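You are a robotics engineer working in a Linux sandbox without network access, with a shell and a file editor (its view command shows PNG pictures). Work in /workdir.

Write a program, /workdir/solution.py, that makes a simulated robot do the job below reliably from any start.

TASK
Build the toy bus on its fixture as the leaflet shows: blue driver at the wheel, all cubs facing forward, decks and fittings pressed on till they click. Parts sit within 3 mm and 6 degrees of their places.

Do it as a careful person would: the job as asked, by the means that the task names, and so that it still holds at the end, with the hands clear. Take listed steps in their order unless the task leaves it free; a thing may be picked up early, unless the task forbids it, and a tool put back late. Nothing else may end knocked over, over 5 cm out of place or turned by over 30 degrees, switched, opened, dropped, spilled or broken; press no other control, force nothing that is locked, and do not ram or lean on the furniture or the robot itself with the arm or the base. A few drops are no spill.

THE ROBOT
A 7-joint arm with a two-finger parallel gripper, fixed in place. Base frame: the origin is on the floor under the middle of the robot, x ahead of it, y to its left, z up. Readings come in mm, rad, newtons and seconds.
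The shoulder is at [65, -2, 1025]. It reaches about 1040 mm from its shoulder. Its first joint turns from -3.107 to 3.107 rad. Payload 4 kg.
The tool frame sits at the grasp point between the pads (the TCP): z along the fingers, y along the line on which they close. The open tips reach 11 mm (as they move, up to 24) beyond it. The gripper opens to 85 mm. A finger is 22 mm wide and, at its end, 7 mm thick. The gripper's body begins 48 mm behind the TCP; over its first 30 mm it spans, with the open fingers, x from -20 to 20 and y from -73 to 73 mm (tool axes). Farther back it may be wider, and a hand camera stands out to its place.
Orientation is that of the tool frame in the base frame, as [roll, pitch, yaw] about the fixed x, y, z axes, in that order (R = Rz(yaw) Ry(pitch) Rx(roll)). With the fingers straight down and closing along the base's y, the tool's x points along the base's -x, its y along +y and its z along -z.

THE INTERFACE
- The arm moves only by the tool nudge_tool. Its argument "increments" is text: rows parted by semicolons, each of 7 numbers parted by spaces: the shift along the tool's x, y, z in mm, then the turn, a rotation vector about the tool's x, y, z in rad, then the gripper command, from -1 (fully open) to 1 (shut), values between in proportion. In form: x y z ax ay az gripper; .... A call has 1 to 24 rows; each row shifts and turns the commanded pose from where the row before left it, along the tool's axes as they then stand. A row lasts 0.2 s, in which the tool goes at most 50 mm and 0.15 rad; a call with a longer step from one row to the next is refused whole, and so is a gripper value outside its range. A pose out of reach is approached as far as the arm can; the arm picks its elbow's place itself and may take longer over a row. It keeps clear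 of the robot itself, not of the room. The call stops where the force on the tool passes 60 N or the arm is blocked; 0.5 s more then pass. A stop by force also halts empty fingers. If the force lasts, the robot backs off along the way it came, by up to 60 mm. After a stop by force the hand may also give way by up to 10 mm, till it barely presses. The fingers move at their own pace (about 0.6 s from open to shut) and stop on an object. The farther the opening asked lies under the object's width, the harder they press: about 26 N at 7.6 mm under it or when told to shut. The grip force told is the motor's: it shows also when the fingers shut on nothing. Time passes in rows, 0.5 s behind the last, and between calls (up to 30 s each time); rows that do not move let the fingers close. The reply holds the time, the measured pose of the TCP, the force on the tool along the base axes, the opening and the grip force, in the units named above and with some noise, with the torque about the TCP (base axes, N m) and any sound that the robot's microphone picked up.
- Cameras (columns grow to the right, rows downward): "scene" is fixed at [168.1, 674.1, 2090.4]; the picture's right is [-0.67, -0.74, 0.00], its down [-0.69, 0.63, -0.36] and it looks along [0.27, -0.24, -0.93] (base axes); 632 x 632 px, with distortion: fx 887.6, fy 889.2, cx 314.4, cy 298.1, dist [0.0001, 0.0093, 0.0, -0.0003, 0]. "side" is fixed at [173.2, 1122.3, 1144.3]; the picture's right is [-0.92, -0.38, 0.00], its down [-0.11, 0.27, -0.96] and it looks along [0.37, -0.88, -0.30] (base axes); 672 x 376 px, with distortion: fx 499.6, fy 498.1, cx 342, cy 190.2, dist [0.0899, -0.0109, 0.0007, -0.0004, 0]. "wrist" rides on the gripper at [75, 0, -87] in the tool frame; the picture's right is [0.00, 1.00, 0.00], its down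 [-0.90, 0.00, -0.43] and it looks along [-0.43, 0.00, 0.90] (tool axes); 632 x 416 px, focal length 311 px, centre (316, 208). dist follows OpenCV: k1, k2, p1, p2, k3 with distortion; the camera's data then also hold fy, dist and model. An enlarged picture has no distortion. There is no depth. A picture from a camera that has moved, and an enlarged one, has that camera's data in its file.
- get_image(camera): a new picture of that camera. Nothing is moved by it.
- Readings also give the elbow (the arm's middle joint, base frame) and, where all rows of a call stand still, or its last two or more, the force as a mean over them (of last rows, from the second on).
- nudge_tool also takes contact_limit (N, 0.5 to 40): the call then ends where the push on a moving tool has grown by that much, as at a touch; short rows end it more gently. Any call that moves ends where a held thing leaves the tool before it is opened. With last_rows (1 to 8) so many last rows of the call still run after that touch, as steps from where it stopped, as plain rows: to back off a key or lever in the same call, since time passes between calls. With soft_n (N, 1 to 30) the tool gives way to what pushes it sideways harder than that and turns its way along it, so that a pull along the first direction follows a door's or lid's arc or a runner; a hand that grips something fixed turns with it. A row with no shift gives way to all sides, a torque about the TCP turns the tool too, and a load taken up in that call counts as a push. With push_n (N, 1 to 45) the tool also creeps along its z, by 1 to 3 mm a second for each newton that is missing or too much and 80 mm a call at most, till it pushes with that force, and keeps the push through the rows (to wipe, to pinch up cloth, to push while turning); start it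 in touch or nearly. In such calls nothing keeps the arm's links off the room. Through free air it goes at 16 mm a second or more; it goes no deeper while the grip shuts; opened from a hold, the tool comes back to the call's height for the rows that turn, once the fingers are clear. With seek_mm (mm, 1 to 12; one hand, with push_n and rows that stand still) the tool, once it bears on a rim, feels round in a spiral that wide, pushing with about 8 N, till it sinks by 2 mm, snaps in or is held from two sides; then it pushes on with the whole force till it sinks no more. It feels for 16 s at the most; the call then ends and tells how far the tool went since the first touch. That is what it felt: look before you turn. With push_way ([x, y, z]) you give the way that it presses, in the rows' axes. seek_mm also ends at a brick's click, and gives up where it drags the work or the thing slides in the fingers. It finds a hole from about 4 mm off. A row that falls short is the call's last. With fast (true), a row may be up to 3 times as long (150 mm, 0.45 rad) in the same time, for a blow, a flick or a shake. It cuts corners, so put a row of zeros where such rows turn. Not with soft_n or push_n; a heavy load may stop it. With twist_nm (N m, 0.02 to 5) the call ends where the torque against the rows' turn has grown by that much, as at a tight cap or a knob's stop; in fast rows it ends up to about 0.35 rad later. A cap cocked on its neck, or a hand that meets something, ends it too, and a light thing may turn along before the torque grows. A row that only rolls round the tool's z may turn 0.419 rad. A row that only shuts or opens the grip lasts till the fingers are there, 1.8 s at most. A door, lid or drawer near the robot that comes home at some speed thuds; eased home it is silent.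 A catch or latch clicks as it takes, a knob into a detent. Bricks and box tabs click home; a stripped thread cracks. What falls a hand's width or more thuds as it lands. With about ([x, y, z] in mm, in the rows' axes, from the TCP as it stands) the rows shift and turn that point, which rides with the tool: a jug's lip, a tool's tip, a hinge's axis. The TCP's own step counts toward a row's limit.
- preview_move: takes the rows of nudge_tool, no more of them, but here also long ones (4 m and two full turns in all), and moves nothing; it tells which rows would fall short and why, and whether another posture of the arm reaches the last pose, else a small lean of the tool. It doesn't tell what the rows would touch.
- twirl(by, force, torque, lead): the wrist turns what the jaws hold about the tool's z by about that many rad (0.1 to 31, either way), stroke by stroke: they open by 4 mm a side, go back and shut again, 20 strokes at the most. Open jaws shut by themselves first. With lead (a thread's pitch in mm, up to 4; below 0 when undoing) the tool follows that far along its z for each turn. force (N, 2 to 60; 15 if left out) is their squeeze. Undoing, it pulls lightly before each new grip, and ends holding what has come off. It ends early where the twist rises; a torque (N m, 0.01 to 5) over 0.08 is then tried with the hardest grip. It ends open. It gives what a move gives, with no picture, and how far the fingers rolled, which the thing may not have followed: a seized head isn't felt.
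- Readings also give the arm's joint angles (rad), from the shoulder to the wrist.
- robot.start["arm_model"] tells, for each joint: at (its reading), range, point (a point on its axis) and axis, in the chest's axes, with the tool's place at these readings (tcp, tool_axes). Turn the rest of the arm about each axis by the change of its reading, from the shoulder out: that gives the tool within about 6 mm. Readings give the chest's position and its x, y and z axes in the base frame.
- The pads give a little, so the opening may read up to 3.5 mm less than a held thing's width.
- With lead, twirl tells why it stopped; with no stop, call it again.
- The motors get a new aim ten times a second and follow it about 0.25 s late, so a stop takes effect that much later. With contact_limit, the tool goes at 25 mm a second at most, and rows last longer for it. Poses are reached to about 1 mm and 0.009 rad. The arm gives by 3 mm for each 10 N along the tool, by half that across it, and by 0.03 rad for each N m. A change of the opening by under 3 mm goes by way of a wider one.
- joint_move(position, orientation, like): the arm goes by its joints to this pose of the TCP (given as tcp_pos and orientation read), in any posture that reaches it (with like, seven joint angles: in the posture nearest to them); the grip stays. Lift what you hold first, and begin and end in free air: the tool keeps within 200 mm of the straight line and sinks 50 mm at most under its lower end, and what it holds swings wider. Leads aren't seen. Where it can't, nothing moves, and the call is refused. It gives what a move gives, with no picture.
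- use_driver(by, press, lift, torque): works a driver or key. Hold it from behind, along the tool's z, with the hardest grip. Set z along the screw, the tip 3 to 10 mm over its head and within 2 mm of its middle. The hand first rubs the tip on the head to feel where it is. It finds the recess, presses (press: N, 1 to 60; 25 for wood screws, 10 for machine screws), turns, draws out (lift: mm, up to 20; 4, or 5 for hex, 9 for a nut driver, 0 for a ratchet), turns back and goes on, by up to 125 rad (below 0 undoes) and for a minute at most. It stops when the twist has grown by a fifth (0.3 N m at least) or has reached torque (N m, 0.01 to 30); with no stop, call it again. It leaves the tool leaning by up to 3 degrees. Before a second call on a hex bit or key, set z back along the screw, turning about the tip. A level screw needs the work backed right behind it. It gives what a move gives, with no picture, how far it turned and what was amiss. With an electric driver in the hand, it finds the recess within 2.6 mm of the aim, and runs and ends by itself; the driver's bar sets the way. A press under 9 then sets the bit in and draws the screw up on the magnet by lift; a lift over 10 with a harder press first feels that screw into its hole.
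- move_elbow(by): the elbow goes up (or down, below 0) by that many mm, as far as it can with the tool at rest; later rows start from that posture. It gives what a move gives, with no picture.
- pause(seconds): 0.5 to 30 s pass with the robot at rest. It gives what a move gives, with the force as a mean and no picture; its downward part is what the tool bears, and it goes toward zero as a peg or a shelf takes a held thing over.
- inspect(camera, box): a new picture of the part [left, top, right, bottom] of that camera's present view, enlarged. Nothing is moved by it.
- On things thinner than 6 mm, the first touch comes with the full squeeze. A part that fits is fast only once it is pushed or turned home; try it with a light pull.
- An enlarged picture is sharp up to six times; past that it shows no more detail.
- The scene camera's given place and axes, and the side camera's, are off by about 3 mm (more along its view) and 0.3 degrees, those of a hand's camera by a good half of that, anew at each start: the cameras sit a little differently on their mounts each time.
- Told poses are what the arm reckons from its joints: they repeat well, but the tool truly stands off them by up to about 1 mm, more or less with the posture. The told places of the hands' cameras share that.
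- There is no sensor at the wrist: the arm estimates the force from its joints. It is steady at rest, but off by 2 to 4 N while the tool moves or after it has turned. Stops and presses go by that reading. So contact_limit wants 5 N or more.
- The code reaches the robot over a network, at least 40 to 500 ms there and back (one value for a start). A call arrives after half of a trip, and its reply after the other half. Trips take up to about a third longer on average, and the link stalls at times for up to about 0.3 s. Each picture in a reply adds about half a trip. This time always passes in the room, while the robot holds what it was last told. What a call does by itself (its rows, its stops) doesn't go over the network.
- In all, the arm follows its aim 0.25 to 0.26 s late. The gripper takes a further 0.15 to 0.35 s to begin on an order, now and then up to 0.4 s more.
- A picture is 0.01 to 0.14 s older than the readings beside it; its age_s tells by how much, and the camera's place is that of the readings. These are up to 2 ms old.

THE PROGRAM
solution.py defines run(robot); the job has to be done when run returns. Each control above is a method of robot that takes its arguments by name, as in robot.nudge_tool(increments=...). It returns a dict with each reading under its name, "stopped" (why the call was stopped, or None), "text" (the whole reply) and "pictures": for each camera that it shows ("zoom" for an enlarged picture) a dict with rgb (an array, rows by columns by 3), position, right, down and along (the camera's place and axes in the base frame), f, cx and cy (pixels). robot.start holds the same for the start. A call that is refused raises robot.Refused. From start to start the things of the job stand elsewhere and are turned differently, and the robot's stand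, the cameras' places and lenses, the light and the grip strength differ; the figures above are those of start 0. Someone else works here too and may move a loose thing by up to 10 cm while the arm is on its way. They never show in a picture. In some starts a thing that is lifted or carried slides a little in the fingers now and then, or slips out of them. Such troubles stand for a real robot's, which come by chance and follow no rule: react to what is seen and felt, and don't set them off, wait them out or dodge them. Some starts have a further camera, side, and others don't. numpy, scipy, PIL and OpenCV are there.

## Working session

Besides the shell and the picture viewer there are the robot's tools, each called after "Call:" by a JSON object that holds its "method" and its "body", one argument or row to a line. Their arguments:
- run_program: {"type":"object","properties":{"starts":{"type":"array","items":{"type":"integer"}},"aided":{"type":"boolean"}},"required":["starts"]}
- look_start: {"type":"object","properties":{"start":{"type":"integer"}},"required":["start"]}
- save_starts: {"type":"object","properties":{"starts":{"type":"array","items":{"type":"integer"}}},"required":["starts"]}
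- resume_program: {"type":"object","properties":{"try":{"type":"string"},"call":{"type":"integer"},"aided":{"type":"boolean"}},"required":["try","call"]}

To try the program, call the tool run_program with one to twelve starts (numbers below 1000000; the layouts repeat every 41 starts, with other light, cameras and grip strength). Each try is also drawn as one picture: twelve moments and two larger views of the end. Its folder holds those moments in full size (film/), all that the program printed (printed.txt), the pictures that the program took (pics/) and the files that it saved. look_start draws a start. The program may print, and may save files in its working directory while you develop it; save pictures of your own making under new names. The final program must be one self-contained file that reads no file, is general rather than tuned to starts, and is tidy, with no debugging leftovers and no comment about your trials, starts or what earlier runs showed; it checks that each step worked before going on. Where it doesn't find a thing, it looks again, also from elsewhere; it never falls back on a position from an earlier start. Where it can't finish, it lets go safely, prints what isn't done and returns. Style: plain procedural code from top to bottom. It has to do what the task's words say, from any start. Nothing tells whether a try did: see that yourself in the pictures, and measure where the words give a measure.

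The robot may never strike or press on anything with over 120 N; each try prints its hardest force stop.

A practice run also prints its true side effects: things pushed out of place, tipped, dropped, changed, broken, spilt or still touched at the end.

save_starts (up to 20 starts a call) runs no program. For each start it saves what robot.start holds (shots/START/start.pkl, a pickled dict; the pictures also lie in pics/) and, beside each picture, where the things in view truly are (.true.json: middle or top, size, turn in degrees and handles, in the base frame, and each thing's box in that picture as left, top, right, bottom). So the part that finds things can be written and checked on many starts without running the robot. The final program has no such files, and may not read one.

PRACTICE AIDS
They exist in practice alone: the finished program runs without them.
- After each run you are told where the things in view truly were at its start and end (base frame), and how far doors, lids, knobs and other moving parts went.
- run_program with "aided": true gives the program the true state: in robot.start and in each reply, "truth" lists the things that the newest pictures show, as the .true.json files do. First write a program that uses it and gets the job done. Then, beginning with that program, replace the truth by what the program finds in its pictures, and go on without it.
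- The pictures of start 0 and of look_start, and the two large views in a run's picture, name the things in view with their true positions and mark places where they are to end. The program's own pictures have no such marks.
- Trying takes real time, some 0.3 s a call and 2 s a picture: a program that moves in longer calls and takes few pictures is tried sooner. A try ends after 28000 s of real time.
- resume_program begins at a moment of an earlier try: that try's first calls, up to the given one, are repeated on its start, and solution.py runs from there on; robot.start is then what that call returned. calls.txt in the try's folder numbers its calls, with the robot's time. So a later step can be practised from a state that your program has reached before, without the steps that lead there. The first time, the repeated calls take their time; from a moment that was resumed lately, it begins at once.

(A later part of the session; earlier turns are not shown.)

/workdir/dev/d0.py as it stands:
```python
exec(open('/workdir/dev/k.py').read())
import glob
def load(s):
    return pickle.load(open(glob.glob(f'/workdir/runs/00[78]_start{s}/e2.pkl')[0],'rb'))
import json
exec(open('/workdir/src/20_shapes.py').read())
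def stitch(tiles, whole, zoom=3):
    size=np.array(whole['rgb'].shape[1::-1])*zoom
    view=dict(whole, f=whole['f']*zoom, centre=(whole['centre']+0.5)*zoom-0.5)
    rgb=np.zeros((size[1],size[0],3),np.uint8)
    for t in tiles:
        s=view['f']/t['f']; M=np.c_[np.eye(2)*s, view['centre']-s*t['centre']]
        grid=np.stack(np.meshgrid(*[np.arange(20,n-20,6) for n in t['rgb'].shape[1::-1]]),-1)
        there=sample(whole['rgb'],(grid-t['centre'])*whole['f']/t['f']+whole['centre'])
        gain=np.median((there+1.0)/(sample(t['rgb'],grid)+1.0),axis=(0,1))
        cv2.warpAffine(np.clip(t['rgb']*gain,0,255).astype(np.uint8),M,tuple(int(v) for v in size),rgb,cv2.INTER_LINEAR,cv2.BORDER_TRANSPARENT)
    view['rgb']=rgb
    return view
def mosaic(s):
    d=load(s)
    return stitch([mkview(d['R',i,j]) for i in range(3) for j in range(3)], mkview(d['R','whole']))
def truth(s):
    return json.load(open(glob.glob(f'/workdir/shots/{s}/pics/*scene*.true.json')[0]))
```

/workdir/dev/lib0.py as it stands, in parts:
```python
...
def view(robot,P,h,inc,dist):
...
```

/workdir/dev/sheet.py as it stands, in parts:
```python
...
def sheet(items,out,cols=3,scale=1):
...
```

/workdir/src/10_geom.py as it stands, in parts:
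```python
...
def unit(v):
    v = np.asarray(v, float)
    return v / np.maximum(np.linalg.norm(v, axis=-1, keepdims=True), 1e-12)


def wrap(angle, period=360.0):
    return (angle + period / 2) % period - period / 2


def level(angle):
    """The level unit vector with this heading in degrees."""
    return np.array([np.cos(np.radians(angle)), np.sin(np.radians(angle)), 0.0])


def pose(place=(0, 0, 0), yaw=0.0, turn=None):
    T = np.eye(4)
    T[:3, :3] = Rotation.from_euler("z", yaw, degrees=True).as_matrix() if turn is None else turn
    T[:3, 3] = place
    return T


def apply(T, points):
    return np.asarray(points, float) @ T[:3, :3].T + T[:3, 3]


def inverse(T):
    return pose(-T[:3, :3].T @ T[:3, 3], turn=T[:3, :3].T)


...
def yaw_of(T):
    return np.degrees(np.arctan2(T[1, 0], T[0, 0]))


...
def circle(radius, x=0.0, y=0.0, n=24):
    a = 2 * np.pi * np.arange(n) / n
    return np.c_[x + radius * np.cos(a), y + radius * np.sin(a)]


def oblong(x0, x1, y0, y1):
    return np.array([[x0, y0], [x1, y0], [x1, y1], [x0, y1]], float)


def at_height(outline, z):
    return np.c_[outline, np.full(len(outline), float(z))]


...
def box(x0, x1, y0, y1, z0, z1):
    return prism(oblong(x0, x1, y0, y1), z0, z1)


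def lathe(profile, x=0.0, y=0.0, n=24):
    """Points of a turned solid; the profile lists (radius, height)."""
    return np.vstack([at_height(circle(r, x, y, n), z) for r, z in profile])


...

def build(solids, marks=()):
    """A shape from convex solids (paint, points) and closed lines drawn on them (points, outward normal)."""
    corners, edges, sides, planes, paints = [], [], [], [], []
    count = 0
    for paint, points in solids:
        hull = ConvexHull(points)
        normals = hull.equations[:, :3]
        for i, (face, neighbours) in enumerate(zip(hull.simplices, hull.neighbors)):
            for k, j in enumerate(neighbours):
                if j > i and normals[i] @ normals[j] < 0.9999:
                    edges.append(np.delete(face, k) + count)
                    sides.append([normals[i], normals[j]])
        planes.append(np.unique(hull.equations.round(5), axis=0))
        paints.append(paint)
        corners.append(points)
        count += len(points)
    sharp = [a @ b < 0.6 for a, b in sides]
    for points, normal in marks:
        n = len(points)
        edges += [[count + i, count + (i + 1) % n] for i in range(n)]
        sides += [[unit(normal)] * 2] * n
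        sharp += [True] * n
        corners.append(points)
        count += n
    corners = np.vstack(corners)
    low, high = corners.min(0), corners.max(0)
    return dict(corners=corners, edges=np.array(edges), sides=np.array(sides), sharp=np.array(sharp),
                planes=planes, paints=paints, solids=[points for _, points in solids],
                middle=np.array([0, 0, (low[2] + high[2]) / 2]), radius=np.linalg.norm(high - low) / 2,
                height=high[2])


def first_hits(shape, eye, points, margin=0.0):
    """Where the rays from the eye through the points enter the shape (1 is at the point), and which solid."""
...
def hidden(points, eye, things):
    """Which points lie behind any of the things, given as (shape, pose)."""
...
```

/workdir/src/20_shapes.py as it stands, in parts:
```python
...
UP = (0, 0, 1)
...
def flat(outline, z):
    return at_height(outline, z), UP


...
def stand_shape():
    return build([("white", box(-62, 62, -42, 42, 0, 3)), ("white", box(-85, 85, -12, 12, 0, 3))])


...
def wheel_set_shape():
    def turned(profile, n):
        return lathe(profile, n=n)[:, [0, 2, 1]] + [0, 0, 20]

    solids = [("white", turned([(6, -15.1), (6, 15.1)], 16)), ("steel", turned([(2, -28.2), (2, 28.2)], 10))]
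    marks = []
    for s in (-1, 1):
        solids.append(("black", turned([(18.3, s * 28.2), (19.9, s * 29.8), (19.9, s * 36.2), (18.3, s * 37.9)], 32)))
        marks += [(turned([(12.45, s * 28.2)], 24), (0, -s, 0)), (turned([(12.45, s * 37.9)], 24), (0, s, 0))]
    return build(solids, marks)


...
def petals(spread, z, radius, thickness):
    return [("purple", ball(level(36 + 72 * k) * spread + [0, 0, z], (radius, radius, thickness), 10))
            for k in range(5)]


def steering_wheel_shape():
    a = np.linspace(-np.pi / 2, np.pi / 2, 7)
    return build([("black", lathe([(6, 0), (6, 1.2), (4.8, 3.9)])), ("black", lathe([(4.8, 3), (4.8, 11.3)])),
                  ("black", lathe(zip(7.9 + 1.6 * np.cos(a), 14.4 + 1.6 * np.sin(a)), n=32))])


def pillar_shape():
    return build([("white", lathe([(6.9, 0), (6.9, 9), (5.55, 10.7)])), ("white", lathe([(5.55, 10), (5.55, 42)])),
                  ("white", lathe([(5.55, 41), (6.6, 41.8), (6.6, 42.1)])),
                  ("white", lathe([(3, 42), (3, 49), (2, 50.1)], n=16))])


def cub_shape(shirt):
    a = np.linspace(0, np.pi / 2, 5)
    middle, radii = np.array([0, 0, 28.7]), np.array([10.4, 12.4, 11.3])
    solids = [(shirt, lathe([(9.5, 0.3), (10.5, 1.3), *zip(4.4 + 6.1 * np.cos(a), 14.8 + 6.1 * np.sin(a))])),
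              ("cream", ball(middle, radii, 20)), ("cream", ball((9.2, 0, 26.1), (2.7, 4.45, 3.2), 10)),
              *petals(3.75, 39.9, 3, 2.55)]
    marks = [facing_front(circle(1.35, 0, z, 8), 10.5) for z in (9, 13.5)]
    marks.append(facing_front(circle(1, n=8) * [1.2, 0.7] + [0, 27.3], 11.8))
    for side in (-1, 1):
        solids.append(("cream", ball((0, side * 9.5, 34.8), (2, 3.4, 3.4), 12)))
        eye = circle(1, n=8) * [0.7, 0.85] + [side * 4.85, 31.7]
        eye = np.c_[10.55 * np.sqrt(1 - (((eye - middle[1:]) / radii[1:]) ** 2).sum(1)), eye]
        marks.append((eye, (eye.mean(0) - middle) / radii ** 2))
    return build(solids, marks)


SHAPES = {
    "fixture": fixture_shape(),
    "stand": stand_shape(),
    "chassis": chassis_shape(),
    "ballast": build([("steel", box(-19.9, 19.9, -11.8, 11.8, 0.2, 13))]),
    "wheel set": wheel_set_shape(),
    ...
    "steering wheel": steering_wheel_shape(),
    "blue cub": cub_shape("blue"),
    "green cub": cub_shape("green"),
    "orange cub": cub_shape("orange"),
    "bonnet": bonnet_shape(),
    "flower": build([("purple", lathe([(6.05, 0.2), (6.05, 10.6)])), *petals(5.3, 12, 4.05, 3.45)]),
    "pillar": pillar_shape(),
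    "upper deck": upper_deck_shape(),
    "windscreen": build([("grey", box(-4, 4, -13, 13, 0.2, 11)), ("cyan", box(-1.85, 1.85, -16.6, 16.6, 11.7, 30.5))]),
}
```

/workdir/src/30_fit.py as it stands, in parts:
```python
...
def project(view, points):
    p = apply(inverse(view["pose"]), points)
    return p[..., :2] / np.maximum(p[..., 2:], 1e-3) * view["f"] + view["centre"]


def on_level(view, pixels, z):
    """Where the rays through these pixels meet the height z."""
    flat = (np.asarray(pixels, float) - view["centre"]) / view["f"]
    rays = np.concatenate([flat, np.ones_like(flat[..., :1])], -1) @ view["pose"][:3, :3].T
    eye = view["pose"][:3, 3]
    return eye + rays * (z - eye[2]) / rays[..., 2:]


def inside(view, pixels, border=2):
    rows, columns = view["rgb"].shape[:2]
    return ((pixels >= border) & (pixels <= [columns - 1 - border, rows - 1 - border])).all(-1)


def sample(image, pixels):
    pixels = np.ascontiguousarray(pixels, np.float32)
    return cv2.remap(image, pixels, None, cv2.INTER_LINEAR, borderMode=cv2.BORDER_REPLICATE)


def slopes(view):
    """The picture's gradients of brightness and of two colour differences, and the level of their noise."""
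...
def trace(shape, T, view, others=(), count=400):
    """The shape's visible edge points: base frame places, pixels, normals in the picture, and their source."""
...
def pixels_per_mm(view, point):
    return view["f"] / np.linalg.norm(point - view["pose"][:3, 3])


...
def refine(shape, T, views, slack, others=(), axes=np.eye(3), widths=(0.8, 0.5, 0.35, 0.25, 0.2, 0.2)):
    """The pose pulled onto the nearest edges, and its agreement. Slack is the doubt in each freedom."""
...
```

View /workdir/dev/m1.png

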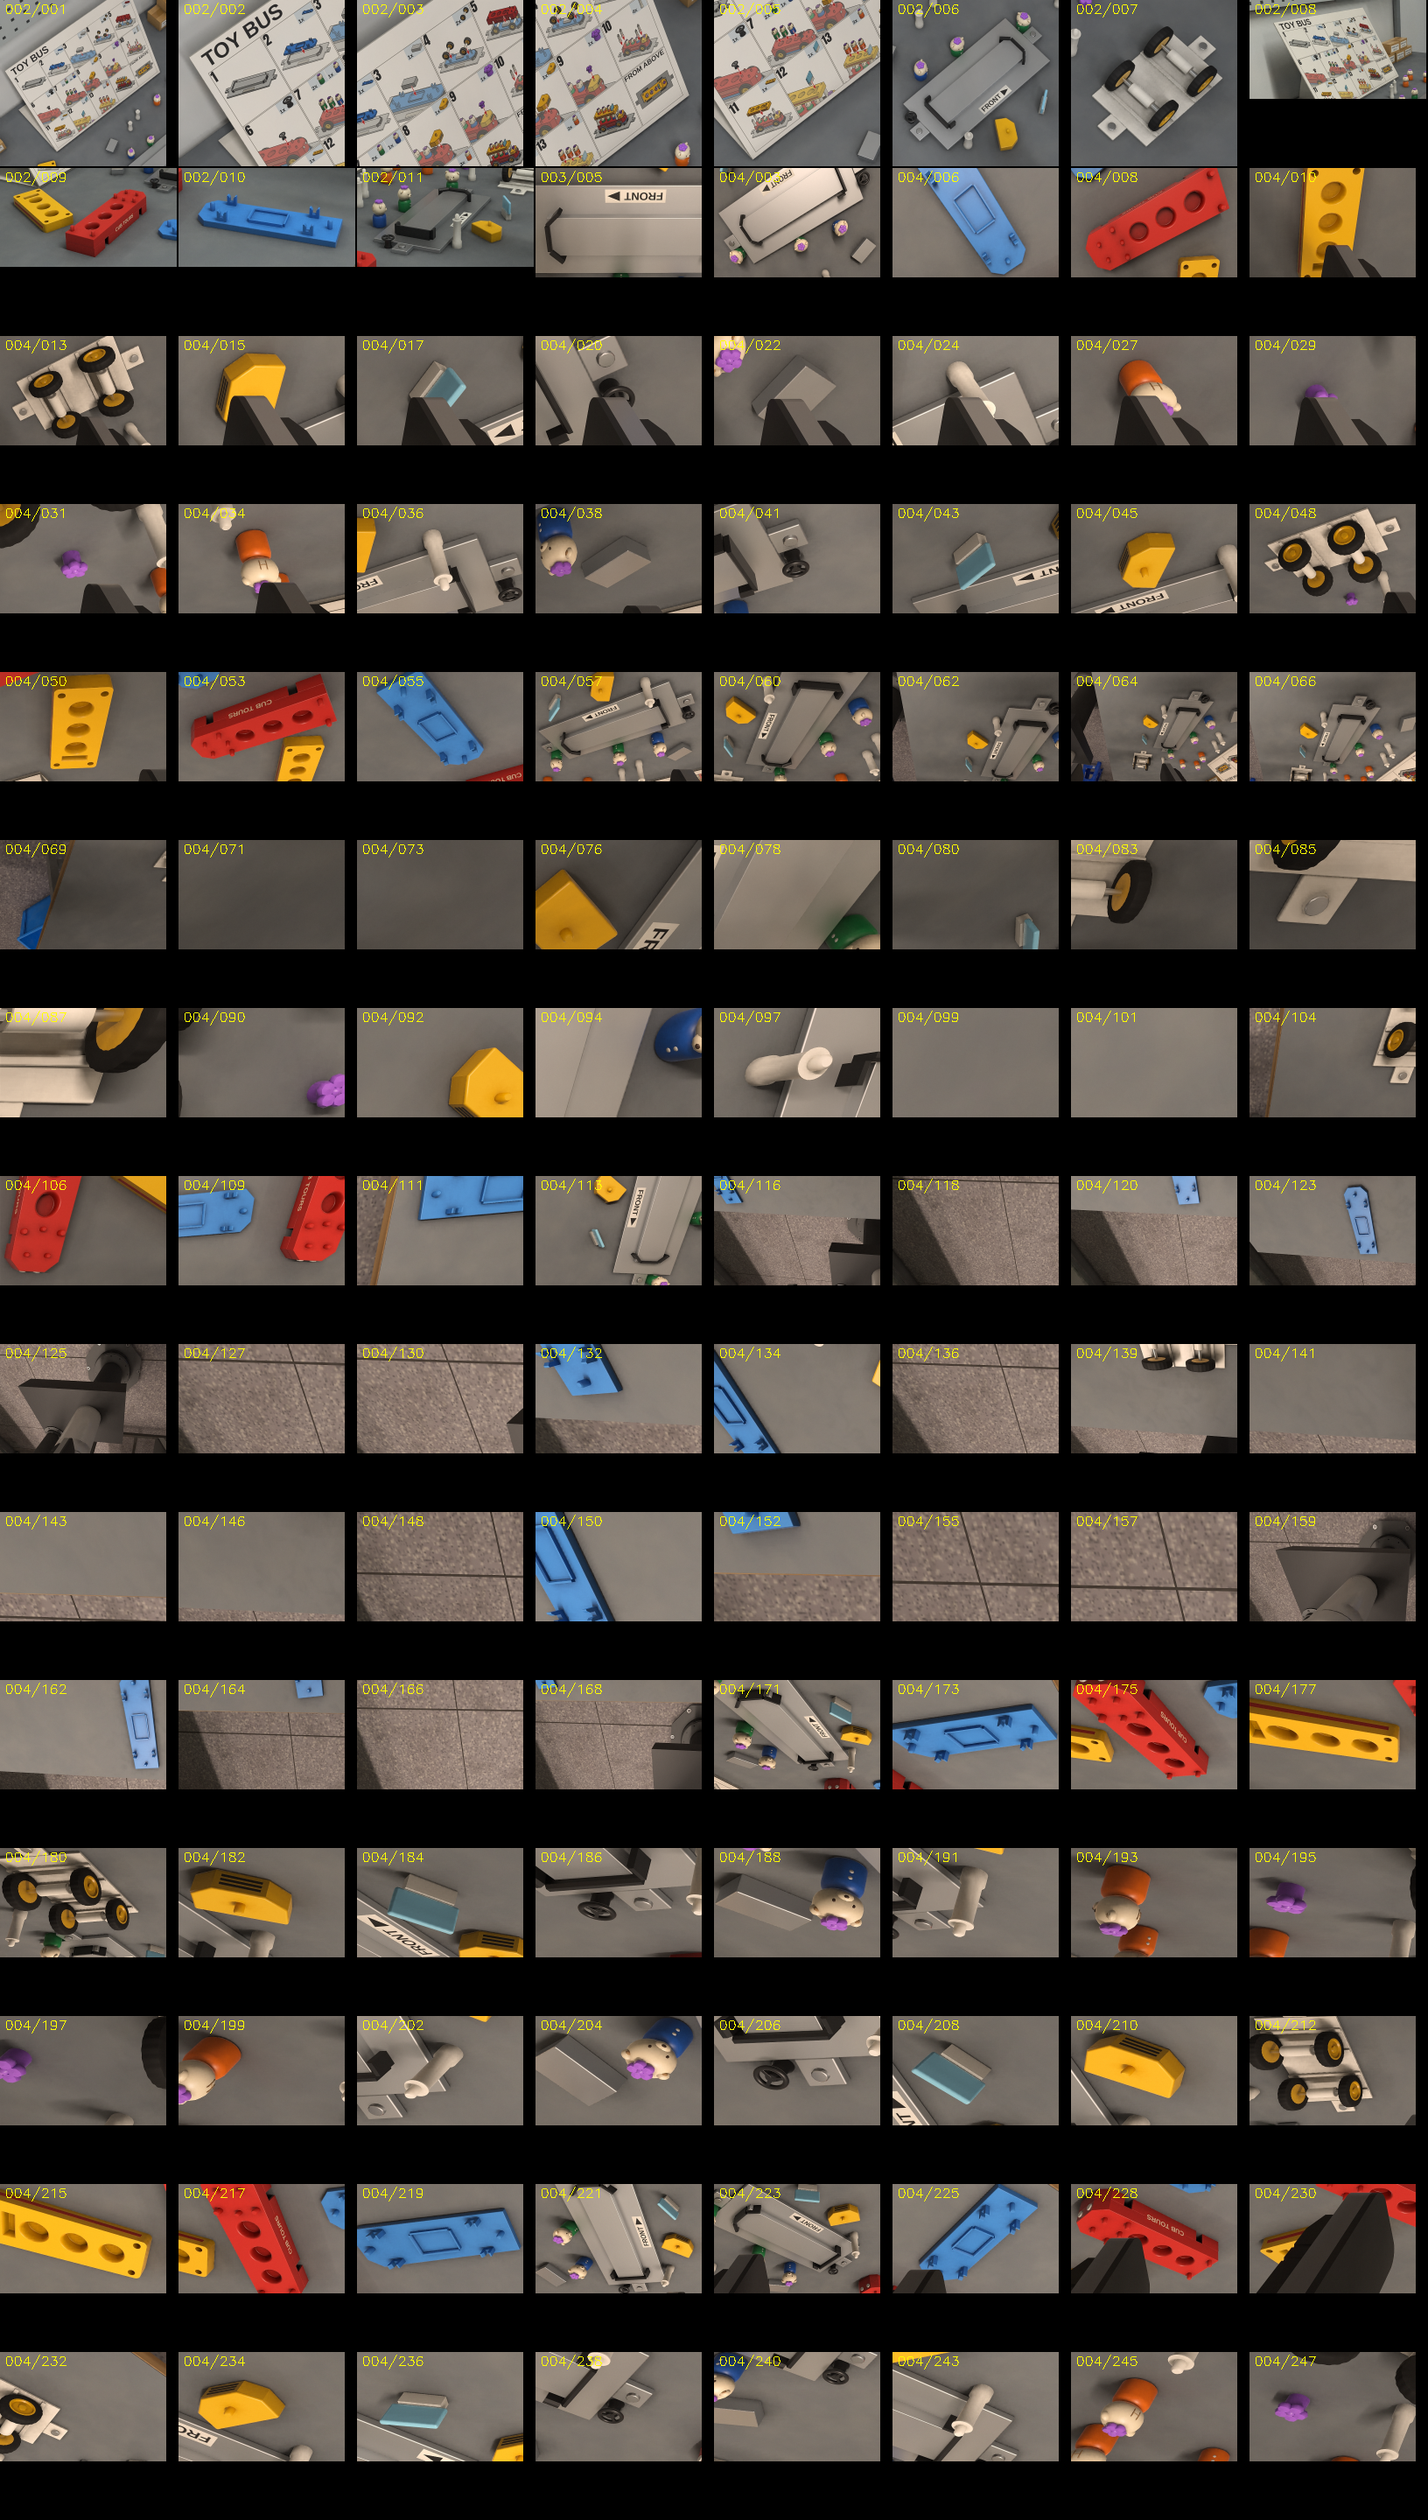

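```bash
cd /workdir && python3 - <<'EOF'
s=open('src/10_geom.py').read()
s=s.replace('''    low, high = corners.min(0), corners.max(0)
    return dict(corners=corners, edges=np.array(edges), sides=np.array(sides), sharp=np.array(sharp),
                planes=planes, paints=paints, solids=[points for _, points in solids],
                middle=np.array([0, 0, (low[2] + high[2]) / 2]), radius=np.linalg.norm(high - low) / 2,
                height=high[2])
''','''    low, high = corners.min(0), corners.max(0)
    radius = np.linalg.norm(high - low) / 2
    return dict(corners=corners, edges=np.array(edges), sides=np.array(sides), sharp=np.array(sharp),
                planes=planes, paints=np.array(paints), solids=[points for _, points in solids],
                middle=(low + high) / 2, radius=radius, period=period, skin=skin(faces, max(1.5, radius / 40)))
''')
s=s.replace('''def build(solids, marks=()):
    """A shape from convex solids (paint, points) and closed lines drawn on them (points, outward normal)."""
    corners, edges, sides, planes, paints = [], [], [], [], []
''','''def skin(faces, pitch):
    """Points about a pitch apart all over these triangles."""
    points = []
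    for a, b, c in faces:
        n = int(max(np.linalg.norm(b - a), np.linalg.norm(c - a), np.linalg.norm(c - b)) / pitch) + 1
        i, j = np.triu_indices(n + 1)
        points.append(a + np.outer(i / n, b - a) + np.outer(1 - j / n, c - a))
    points = np.vstack(points)
    return points[np.unique(np.round(points / pitch), axis=0, return_index=True)[1]]


def build(solids, marks=(), period=360):
    """A shape from convex solids (paint, points) and closed lines drawn on them (points, outward normal).

    The period is the turn after which it looks the same, 0 for a round thing.
    """
    corners, edges, sides, planes, paints, faces = [], [], [], [], [], []
''')
s=s.replace('''        paints.append(paint)
        corners.append(points)
''','''        paints.append(paint)
        faces += list(points[hull.simplices])
        corners.append(points)
''')
open('src/10_geom.py','w').write(s)

s=open('src/20_shapes.py').read()
s=s.replace('''    return build([("white", box(-62, 62, -42, 42, 0, 3)), ("white", box(-85, 85, -12, 12, 0, 3))])
''','''    solids = [("steel", box(-62, 62, -42, 42, 0, 3))]
    for s in (-1, 1):
        solids += [("steel", box(s * 62, s * 84.2, -12, 12, 0, 3)), ("steel", lathe([(5, 3), (5, 6)], s * 74.2, 0, 16))]
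        solids += [("steel", box(s * 31 + t * 12, s * 31 + t * 16, -42, 42, 3, 6.4)) for t in (-1, 1)]
    return build(solids, period=180)


def leaflet_shape():
    lean = pose(turn=Rotation.from_euler("y", -60, degrees=True).as_matrix())
    panels = [oblong(9 + 82.4 * row, 91.4 + 82.4 * row, 80.4 * column - 201, 80.4 * column - 120.6)
              for row in range(3) for column in range(5) if (row + column) % 2 == 0]
    return build([("white", apply(lean, box(0, 300, -210, 210, 0, 3)))],
                 [(apply(lean, at_height(panel, 3)), lean[:3, 2]) for panel in panels])
''')
s=s.replace('''(0, s, 0))]
    return build(solids, marks)''','''(0, s, 0))]
    return build(solids, marks, 180)''')
s=s.replace('''    return build([("black", lathe([(6, 0), (6, 1.2), (4.8, 3.9)])), ("black", lathe([(4.8, 3), (4.8, 11.3)])),
                  ("black", lathe(zip(7.9 + 1.6 * np.cos(a), 14.4 + 1.6 * np.sin(a)), n=32))])
''','''    spokes = [(apply(pose(yaw=yaw), at_height(oblong(0.6, 6.4, -1, 1), 15.2)), UP) for yaw in (0, 120, 240)]
    return build([("black", lathe([(6, 0), (6, 1.2), (4.8, 3.9)])), ("black", lathe([(4.8, 3), (4.8, 11.3)])),
                  ("black", lathe(zip(7.9 + 1.6 * np.cos(a), 14.4 + 1.6 * np.sin(a)), n=30))],
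                 [flat(circle(6.3, n=30), 14.6), *spokes], 120)
''')
s=s.replace('''(2, 50.1)], n=16))])''','''(2, 50.1)], n=16))], period=0)''')
s=s.replace('''    "stand": stand_shape(),
''','''    "stand": stand_shape(),
    "leaflet": leaflet_shape(),
''')
s=s.replace('''box(-19.9, 19.9, -11.8, 11.8, 0.2, 13))]),''','''box(-19.9, 19.9, -11.8, 11.8, 0.2, 13))], period=180),''')
s=s.replace('''    "blue cub": cub_shape("blue"),
    "green cub": cub_shape("green"),
    "orange cub": cub_shape("orange"),
''','''    "cub": cub_shape(),
''')
s=s.replace('def cub_shape(shirt):','def cub_shape():').replace('[(shirt, lathe','[("shirt", lathe')
s=s.replace('''*petals(5.3, 12, 4.05, 3.45)]),''','''*petals(5.3, 12, 4.05, 3.45)], period=72),''')
s=s.replace('''    "windscreen": build([("grey", box(-4, 4, -13, 13, 0.2, 11)), ("cyan", box(-1.85, 1.85, -16.6, 16.6, 11.7, 30.5))]),''','''    "windscreen": build([("steel", box(-4, 4, -13, 13, 0.2, 11)), ("cyan", box(-1.85, 1.85, -16.6, 16.6, 11.7, 30.5))],
                        period=180),''')
open('src/20_shapes.py','w').write(s)
EOF
cat > src/35_find.py <<'EOF'
# ---------------------------------------------------------------- finding things on the table

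HUES = {"red": (340, 372, 0.35), "orange": (8, 32, 0.5), "yellow": (32, 62, 0.3), "green": (95, 170, 0.3),
        "cyan": (170, 208, 0.15), "blue": (200, 245, 0.35), "purple": (255, 305, 0.22)}
SHIRTS = ("blue", "green", "orange")

# What there is to find, in the order of the search: how many, and what gives each away.
STOCK = {"leaflet": (1, "white"), "chassis": (1, "blue"), "lower deck": (1, "red"), "upper deck": (1, "yellow"),
         "wheel set": (2, "black"), "stand": (1, "edges"), "fixture": (1, "edges"), "bonnet": (1, "yellow"),
         "cub": (6, "purple"), "flower": (1, "purple"), "windscreen": (1, "cyan"), "steering wheel": (1, "black"),
         "pillar": (4, "edges"), "ballast": (1, "edges")}
FURNITURE = ("leaflet", "stand", "fixture")


def paint_maps(rgb, table):
    """For each paint, where the picture shows it, judged against the colour of the table."""
    hue, strength, light = cv2.split(cv2.cvtColor((rgb / table).astype(np.float32), cv2.COLOR_RGB2HSV))
    maps = {name: ((hue - low) % 360 < high - low) & (strength > least) & (light > 0.25)
            for name, (low, high, least) in HUES.items()}
    maps.update(black=(light < 0.62) & (strength < 0.4), white=(light > 1.1) & (strength < 0.25),
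                steel=(light > 0.5) & (strength < 0.2), shirt=np.any([maps[name] for name in SHIRTS], 0),
                cream=(light > 0.9) & (strength > 0.06) & (strength < 0.4) & (hue > 10) & (hue < 70))
    return maps


def from_above(view, middle, radius, scale):
    """The view as if its camera looked straight down, cut to a square round the middle; scale is pixels a mm."""
    eye, size = view["pose"][:3, 3], 2 * int(radius * scale) + 1
    top = dict(pose=pose(eye, turn=np.diag([1.0, -1, -1])), f=scale * (eye[2] - middle[2]), centre=np.zeros(2),
               blockers=view["blockers"], table=view.get("table"))
    top["centre"] = size // 2 - project(top, middle)
    fine = max(1, round(pixels_per_mm(view, middle) / scale))
    grid = np.stack(np.meshgrid(*[(np.arange(size * fine) + 0.5) / fine - 0.5] * 2), -1)
    pixels = project(view, on_level(top, grid, middle[2]))
    top["rgb"] = cv2.resize(sample(view["rgb"], pixels), (size, size), interpolation=cv2.INTER_AREA)
    top["seen"] = inside(view, pixels[::fine, ::fine])
    return top


def paint_samples(shape, T, view, others=()):
    """Pixels spread over the shape, by the paint that should show there."""
    eye, corners = view["pose"][:3, 3], project(view, apply(T, shape["corners"]))
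    pixels = np.stack(np.meshgrid(*np.linspace(corners.min(0), corners.max(0), 20).T), -1).reshape(-1, 2)
    pixels = pixels[inside(view, pixels)]
    points, back = on_level(view, pixels, T[2, 3] - 100), inverse(T)
    depth, solid = first_hits(shape, apply(back, eye), apply(back, points), 0.3)
    keep = solid >= 0
    keep[keep] = ~hidden(eye + (points[keep] - eye) * depth[keep, None], eye, [*others, *view["blockers"]])
    paints = shape["paints"][solid]
    found = {name: pixels[keep & (paints == name)] for name in set(shape["paints"])}
    return {name: there for name, there in found.items() if len(there) >= max(2, 0.03 * keep.sum())}


def paint_share(maps, pixels):
    return maps[tuple(np.round(pixels).astype(int).T[::-1])].mean()


def sweep(shape, turns, view, seed, reach):
    """The best pose within reach of the seed, for each of these turns of the shape as it rests at the seed's height."""
    scale = min(1.3, 40 / shape["radius"])
    top = from_above(view, seed, reach + 1.6 * shape["radius"] + 10 / scale, scale)
    gx, gy, noise = slopes(top)
    maps = {name: cv2.blur(there.astype(np.float32), (3, 3)) for name, there in paint_maps(top["rgb"], top["table"]).items()}
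    for k in range(8):
        x, y, _ = level(22.5 * k).astype(np.float32)
        clean = np.maximum(np.linalg.norm(gx * x + gy * y, axis=2) - 1.5 * np.linalg.norm(gy * x - gx * y, axis=2), 0)
        maps[k] = clean / (clean + noise)
    n = int(reach * scale)

    def gather(keys, pixels):
        total = np.zeros((2 * n + 1, 2 * n + 1), np.float32)
        for key, (x, y) in zip(keys, np.round(pixels).astype(int)):
            total += maps[key][y - n:y + n + 1, x - n:x + n + 1]
        return total / max(len(pixels), 1)

    best = []
    for turn in turns:
        T = pose(seed - turn @ shape["middle"], turn=turn)
        T[2, 3] = seed[2] - (shape["corners"] @ turn[2]).min() - 0.2
        _, pixels, normals, _ = trace(shape, T, top, count=140)
        keep = inside(top, pixels, n + 1)
        edges = gather(np.round(np.degrees(np.arctan2(*normals[keep].T[::-1])) / 22.5).astype(int) % 8, pixels[keep])
        paints = [gather([name] * len(there), there[inside(top, there, n + 1)])
                  for name, there in paint_samples(shape, T, top).items()]
        score = edges * (0.3 + np.mean(paints, 0))
        y, x = np.unravel_index(score.argmax(), score.shape)
        shrink = 1 - shape["middle"][2] / (view["pose"][2, 3] - seed[2])
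        best.append((score.max(), pose(np.array([x - n, n - y, 0]) * shrink / scale) @ T))
    return [T for _, T in sorted(best, key=lambda pair: -pair[0])]


def turns_of(shape, rests):
    period = shape["period"]
    return [pose(yaw=yaw)[:3, :3] @ rest for rest in rests
            for yaw in np.arange(0, max(period, 1) if rest[2, 2] > 0.99 else 360, 6 if shape["radius"] > 50 else 15)]


def resting_turns(shape):
    """The turns in which the shape may lie after a fall: on its head and on each side."""
    hull, turns = ConvexHull(shape["corners"] - shape["skin"].mean(0)).equations, []
    for way in [(0, 0, 1), (1, 0, 0), (-1, 0, 0), (0, 1, 0), (0, -1, 0)][:5 if shape["period"] == 360 else 4]:
        face = hull[np.argmax(hull[:, :3] @ way / -hull[:, 3]), :3]
        axis = np.cross(face, [0, 0, -1]) + [1e-9, 0, 0]
        turns.append(Rotation.from_rotvec(unit(axis) * np.arccos(np.clip(-face[2], -1, 1))).as_matrix())
    return turns


def judge(shape, T, view, others=()):
    """The pose pulled onto the picture's edges, and how well edges and paints bear it out (0 to 1)."""
    scale = min(pixels_per_mm(view, T[:3, 3]), 300 / shape["radius"])
    top = from_above(view, apply(T, shape["middle"]), 1.2 * shape["radius"] + 12, scale)
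    widths = np.geomspace(max(1.0, shape["radius"] / 40), 0.4, 6)
    T, agreement = refine(shape, T, [top], (5, 5, 0, 0, 0, 8), others, widths=widths)
    maps = paint_maps(top["rgb"], top["table"])
    shares = [paint_share(maps[name], there) for name, there in paint_samples(shape, T, top, others).items()]
    return T, agreement * (0.3 + 0.7 * np.mean(shares or [0]))


def shirt_votes(T, view, others=()):
    """How much of a cub's shirt shows each of the shirt colours."""
    there = paint_samples(SHAPES["cub"], T, view, others).get("shirt", np.zeros((0, 2)))
    maps = paint_maps(sample(view["rgb"], there[None]), view["table"]) if len(there) else {}
    return {name: maps[name].sum() / (len(there) + 10) if maps else 0.0 for name in SHIRTS}


def table_top(top):
    """The pixels of the table in a view from above: the outline of the largest plain area."""
    gx, gy, noise = slopes(top)
    rough = np.sqrt((gx ** 2 + gy ** 2).sum(2)) > 1.2 * noise
    plain = top["seen"] & (cv2.dilate(rough.astype(np.uint8), np.ones((7, 7))) == 0)
    _, labels, stats, _ = cv2.connectedComponentsWithStats(plain.astype(np.uint8), connectivity=4)
    plain = labels == 1 + stats[1:, cv2.CC_STAT_AREA].argmax()
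    table = cv2.fillConvexPoly(np.zeros(plain.shape, np.uint8), cv2.convexHull(cv2.findNonZero(plain.astype(np.uint8))), 1)
    return plain, (table > 0) & top["seen"]


def blot(mask, view, thing):
    """Clears the pixels of the mask that the thing accounts for; on the flat furniture only its lines."""
    shape, T = SHAPES[thing["kind"]], thing["T"]
    scale = pixels_per_mm(view, T[:3, 3])
    for paint, solid in zip(shape["paints"], shape["solids"]):
        outline = cv2.convexHull(np.round(project(view, apply(T, solid))).astype(np.int32))
        cv2.polylines(mask, [outline], True, 0, int((5 + shape["radius"] / 60) * scale))
        if paint != "steel" or thing["kind"] not in FURNITURE:
            cv2.fillConvexPoly(mask, outline, 0)


def as_blockers(things):
    return [(SHAPES[thing["kind"]], thing["T"]) for thing in things]


def skin_of(thing):
    return apply(thing["T"], SHAPES[thing["kind"]]["skin"])


def clashes(thing, things):
    """Whether the thing would stand partly inside any of the things."""
    points = skin_of(thing)[::3]
    for shape, T in as_blockers(things):
        local = apply(inverse(T), points)
        local = local[np.linalg.norm(local - shape["middle"], axis=1) < shape["radius"]]
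        if sum(((local @ planes[:, :3].T + planes[:, 3]).max(1) < -0.7).sum() for planes in shape["planes"]) > 0.02 * len(points):
            return True
    return False


def find_things(view, middle, radius, things, fallen=False):
    """Adds to the things those of the stock that are missing and show in the view, near this middle of the table."""
    top = from_above(view, middle, radius, 0.8)
    plain, table = table_top(top)
    view["table"] = top["table"] = np.median(top["rgb"][plain], 0)
    signs = paint_maps(top["rgb"], top["table"])
    gx, gy, noise = slopes(top)
    signs["edges"] = np.sqrt((gx ** 2 + gy ** 2).sum(2)) > 2.5 * noise
    free = table.astype(np.float32)
    for thing in things:
        blot(free, top, thing)
    for kind, (count, sign) in STOCK.items():
        shape, found = SHAPES[kind], []
        missing = count - sum(thing["kind"] == kind for thing in things)
        if missing <= 0:
            continue
        turns = turns_of(shape, [np.eye(3)] + (resting_turns(shape) if fallen and kind not in FURNITURE else []))
        density = cv2.GaussianBlur(signs[sign] * free, (0, 0), min(0.3 * shape["radius"], 30))
        least = 0.15 * density.max()
        for _ in range(missing + (2 if shape["radius"] > 40 else 14)):
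            y, x = np.unravel_index(density.argmax(), density.shape)
            if density[y, x] <= max(least, 0.01) or sum(score > 0.55 for score, _ in found) >= missing:
                break
            cv2.circle(density, (int(x), int(y)), int(0.6 * shape["radius"]), 0, -1)
            seed = on_level(top, (x, y), middle[2] + shape["middle"][2])
            seed[2] = middle[2] + (3 if kind == "wheel set" and not fallen else 0)
            near = as_blockers(thing for thing in things if np.linalg.norm(thing["T"][:3, 3] - seed) < 200)
            guesses = sweep(shape, turns, view, seed, 0.8 * shape["radius"] + 5)[:4]
            judged = [judge(shape, T, view, near) for T in guesses]
            judged = [(score, dict(kind=kind, T=T)) for T, score in judged if not clashes(dict(kind=kind, T=T), things)]
            if judged:
                found.append(max(judged, key=lambda pair: pair[0]))
                if found[-1][0] > 0.55:
                    blot(density, top, found[-1][1])
        for score, thing in sorted(found, key=lambda pair: -pair[0]):
            DBG.append((kind, round(score, 2), thing["T"][:2, 3].round()))
            if score > 0.25 and missing and not clashes(thing, things):
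                thing["score"] = score
                things.append(thing)
                blot(free, top, thing)
                missing -= 1
    return top, plain, table, free


EOF
cat > dev/t1.py <<'EOF'
exec(open('/workdir/dev/d0.py').read())
DBG=[]
exec(open('/workdir/src/35_find.py').read())
NM={'bus chassis':'chassis','ballast weight':'ballast','deck pillar':'pillar'}
it=[]
for s in map(int,sys.argv[1:]):
    v=mosaic(s); things=[]; DBG.clear(); t=time.time()
    top,plain,table,free=find_things(v,np.array([600,200,740.]),650,things)
    print('==',s,'%.1fs'%(time.time()-t),len(things))
    line={}
    for k,sc,p in DBG: line.setdefault(k,[]).append(sc)
    print('  '.join('%s %s'%(k,' '.join('%.2f'%x for x in x[:STOCK[k][0]+2])) for k,x in line.items()))
    errs=[]
    for th in truth(s)['things']:
        k='cub' if 'cub' in th['name'] else NM.get(th['name'],th['name'])
        c=[x for x in things if x['kind']==k]
        if not c: print('  MISSING',th['name']); continue
        b=min(c,key=lambda x:np.linalg.norm(x['T'][:2,3]-th['centre'][:2]))
        e=b['T'][:2,3]-th['centre'][:2]; per=SHAPES[k]['period']
        dy=wrap(yaw_of(b['T'])+(90 if k=='cub' else 0)-th['yaw'],per) if per else 0
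        errs.append((th['name'],e,dy,b))
    m=np.median([e for _,e,_,_ in errs],0); print('  offset',m)
    for n,e,dy,b in errs:
        extra=''
        if b['kind']=='cub':
            vo=shirt_votes(b['T'],v); 
            if max(vo,key=vo.get)!=n.split()[0] or max(vo.values())<0.1: extra=str({k:round(float(x),2) for k,x in vo.items()})
        if np.linalg.norm(e-m)>3 or abs(dy)>10 or extra: print('  OFF',n,e-m,'%.0f'%dy,extra)
    im=top['rgb'].copy(); im[~table]//=2; im[plain&(np.indices(plain.shape).sum(0)%9==0)]=(0,0,0)
    for th in things:
        _,px,_,_=trace(SHAPES[th['kind']],th['T'],top,count=int(SHAPES[th['kind']]['radius']*12))
        for a,b in px: im[int(round(b)),int(round(a))]=(0,255,0)
    it.append((s,im))
sheet(it,'dev/m1.png',2 if len(it)<5 else 4,0.9 if len(it)<5 else 0.45)
EOF
python3 dev/t1.py 0 1 6 12
```

```text
== 0 19.9s 17
leaflet 0.09 0.09 0.06  chassis 0.57  lower deck 0.73  upper deck 0.82  wheel set 0.70 0.69  stand 0.18 0.14 0.13  fixture 0.12 0.08 0.08  bonnet 0.60 0.29  cub 0.75 0.71 0.69 0.69 0.62 0.61 0.09  flower 0.69  windscreen 0.77  steering wheel 0.78  pillar 0.25 0.24 0.22 0.20 0.19 0.19  ballast 0.48 0.41 0.40
  offset [0.61 2.07]
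  OFF ballast weight [111.04 102.86] -27 
  OFF steering wheel [-0.28 -0.61] 37 
  OFF deck pillar [394.36  16.14] 0 
  OFF deck pillar [189.36 100.14] 0 
  OFF deck pillar [176.36 142.14] 0 
== 1 22.7s 11
leaflet 0.13 0.12 0.06  chassis 0.52 0.46 0.45  lower deck 0.68  upper deck 0.73  wheel set 0.11 0.05  stand 0.24 0.17 0.16  fixture 0.57 0.48 0.14  bonnet 0.26 0.23 0.23  cub 0.58 0.58 0.58 0.57 0.57 0.48 0.48 0.47  windscreen 0.70  steering wheel 0.31 0.25 0.24  pillar 0.44 0.22 0.18 0.18 0.17 0.17  ballast 0.35 0.33 0.30
  MISSING wheel set
  MISSING wheel set
  offset [22.68 51.3 ]
  OFF bus chassis [-10.25 -49.12] -180 
  OFF ballast weight [384.39 191.8 ] -33 
  OFF windscreen [ -9.86 -48.83] -0 
  OFF blue driver cub [ -8.88 -50.22] 1 
  OFF green passenger cub [ -9.12 -49.12] -0 {'blue': 0.0, 'green': 0.0, 'orange': 0.0}
  OFF green passenger cub [-37.12  48.88] 22 {'blue': 0.0, 'green': 0.0, 'orange': 0.0}
  OFF orange passenger cub [23.88 28.88] 153 {'blue': 0.0, 'green': 0.0, 'orange': 0.0}
  OFF orange passenger cub [ 62.88 150.88] -176 {'blue': 0.0, 'green': 0.0, 'orange': 0.0}
  OFF orange passenger cub [  8.88 221.88] 167 {'blue': 0.0, 'green': 0.0, 'orange': 0.0}
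  OFF lower deck [ -9.38 -49.68] -0 
  OFF steering wheel [ 292.17 -140.72] 32 
  OFF deck pillar [193.06 -28.88] 0 
  OFF deck pillar [-80.94 280.12] 0 
  OFF deck pillar [ 62.06 237.12] 0 
== 6 25.5s 20
leaflet 0.33 0.29 0.10  chassis 0.64  lower deck 0.87  upper deck 0.57 0.25 0.22  wheel set 0.77 0.76  stand 0.23 0.13 0.08  fixture 0.75 0.13  bonnet 0.43 0.42 0.42  cub 0.75 0.75 0.73 0.64 0.55 0.53 0.13 0.12  flower 0.68  windscreen 0.64  steering wheel 0.52 0.31 0.31  pillar 0.54 0.52 0.12 0.12 0.11 0.11  ballast 0.30 0.21 0.19
  offset [-12.89  -4.46]
  OFF ballast weight [331.37 143.63] -77 
  OFF blue driver cub [-1.13  0.47] 0 {'blue': 0.0, 'green': 0.0, 'orange': 0.0}
  OFF green passenger cub [ 1.   -0.01] -1 {'blue': 0.0, 'green': 0.09, 'orange': 0.0}
  OFF green passenger cub [0.23 0.23] 0 {'blue': 0.0, 'green': 0.0, 'orange': 0.0}
  OFF steering wheel [-1.05 -0.24] -30 
  OFF deck pillar [  38.04 -144.09] 0 
  OFF deck pillar [   6.04 -305.09] 0 
== 12 19.2s 16
leaflet 0.33 0.08 0.07  chassis 0.61  lower deck 0.68  upper deck 0.65  wheel set 0.17 0.14 0.14 0.10  stand 0.42 0.10 0.09  fixture 0.69 0.08  bonnet 0.79 0.25  cub 0.75 0.73 0.72 0.72 0.66 0.65 0.11  flower 0.64  windscreen 0.72  steering wheel 0.14 0.14 0.13  pillar 0.66 0.16 0.15 0.15 0.15 0.13  ballast 0.25 0.25 0.24
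  MISSING ballast weight
  MISSING wheel set
  MISSING wheel set
  MISSING steering wheel
  offset [-5.14 -2.59]
  OFF deck pillar [-75.65  95.63] 0 
  OFF deck pillar [ 20.35 181.63] 0 
```

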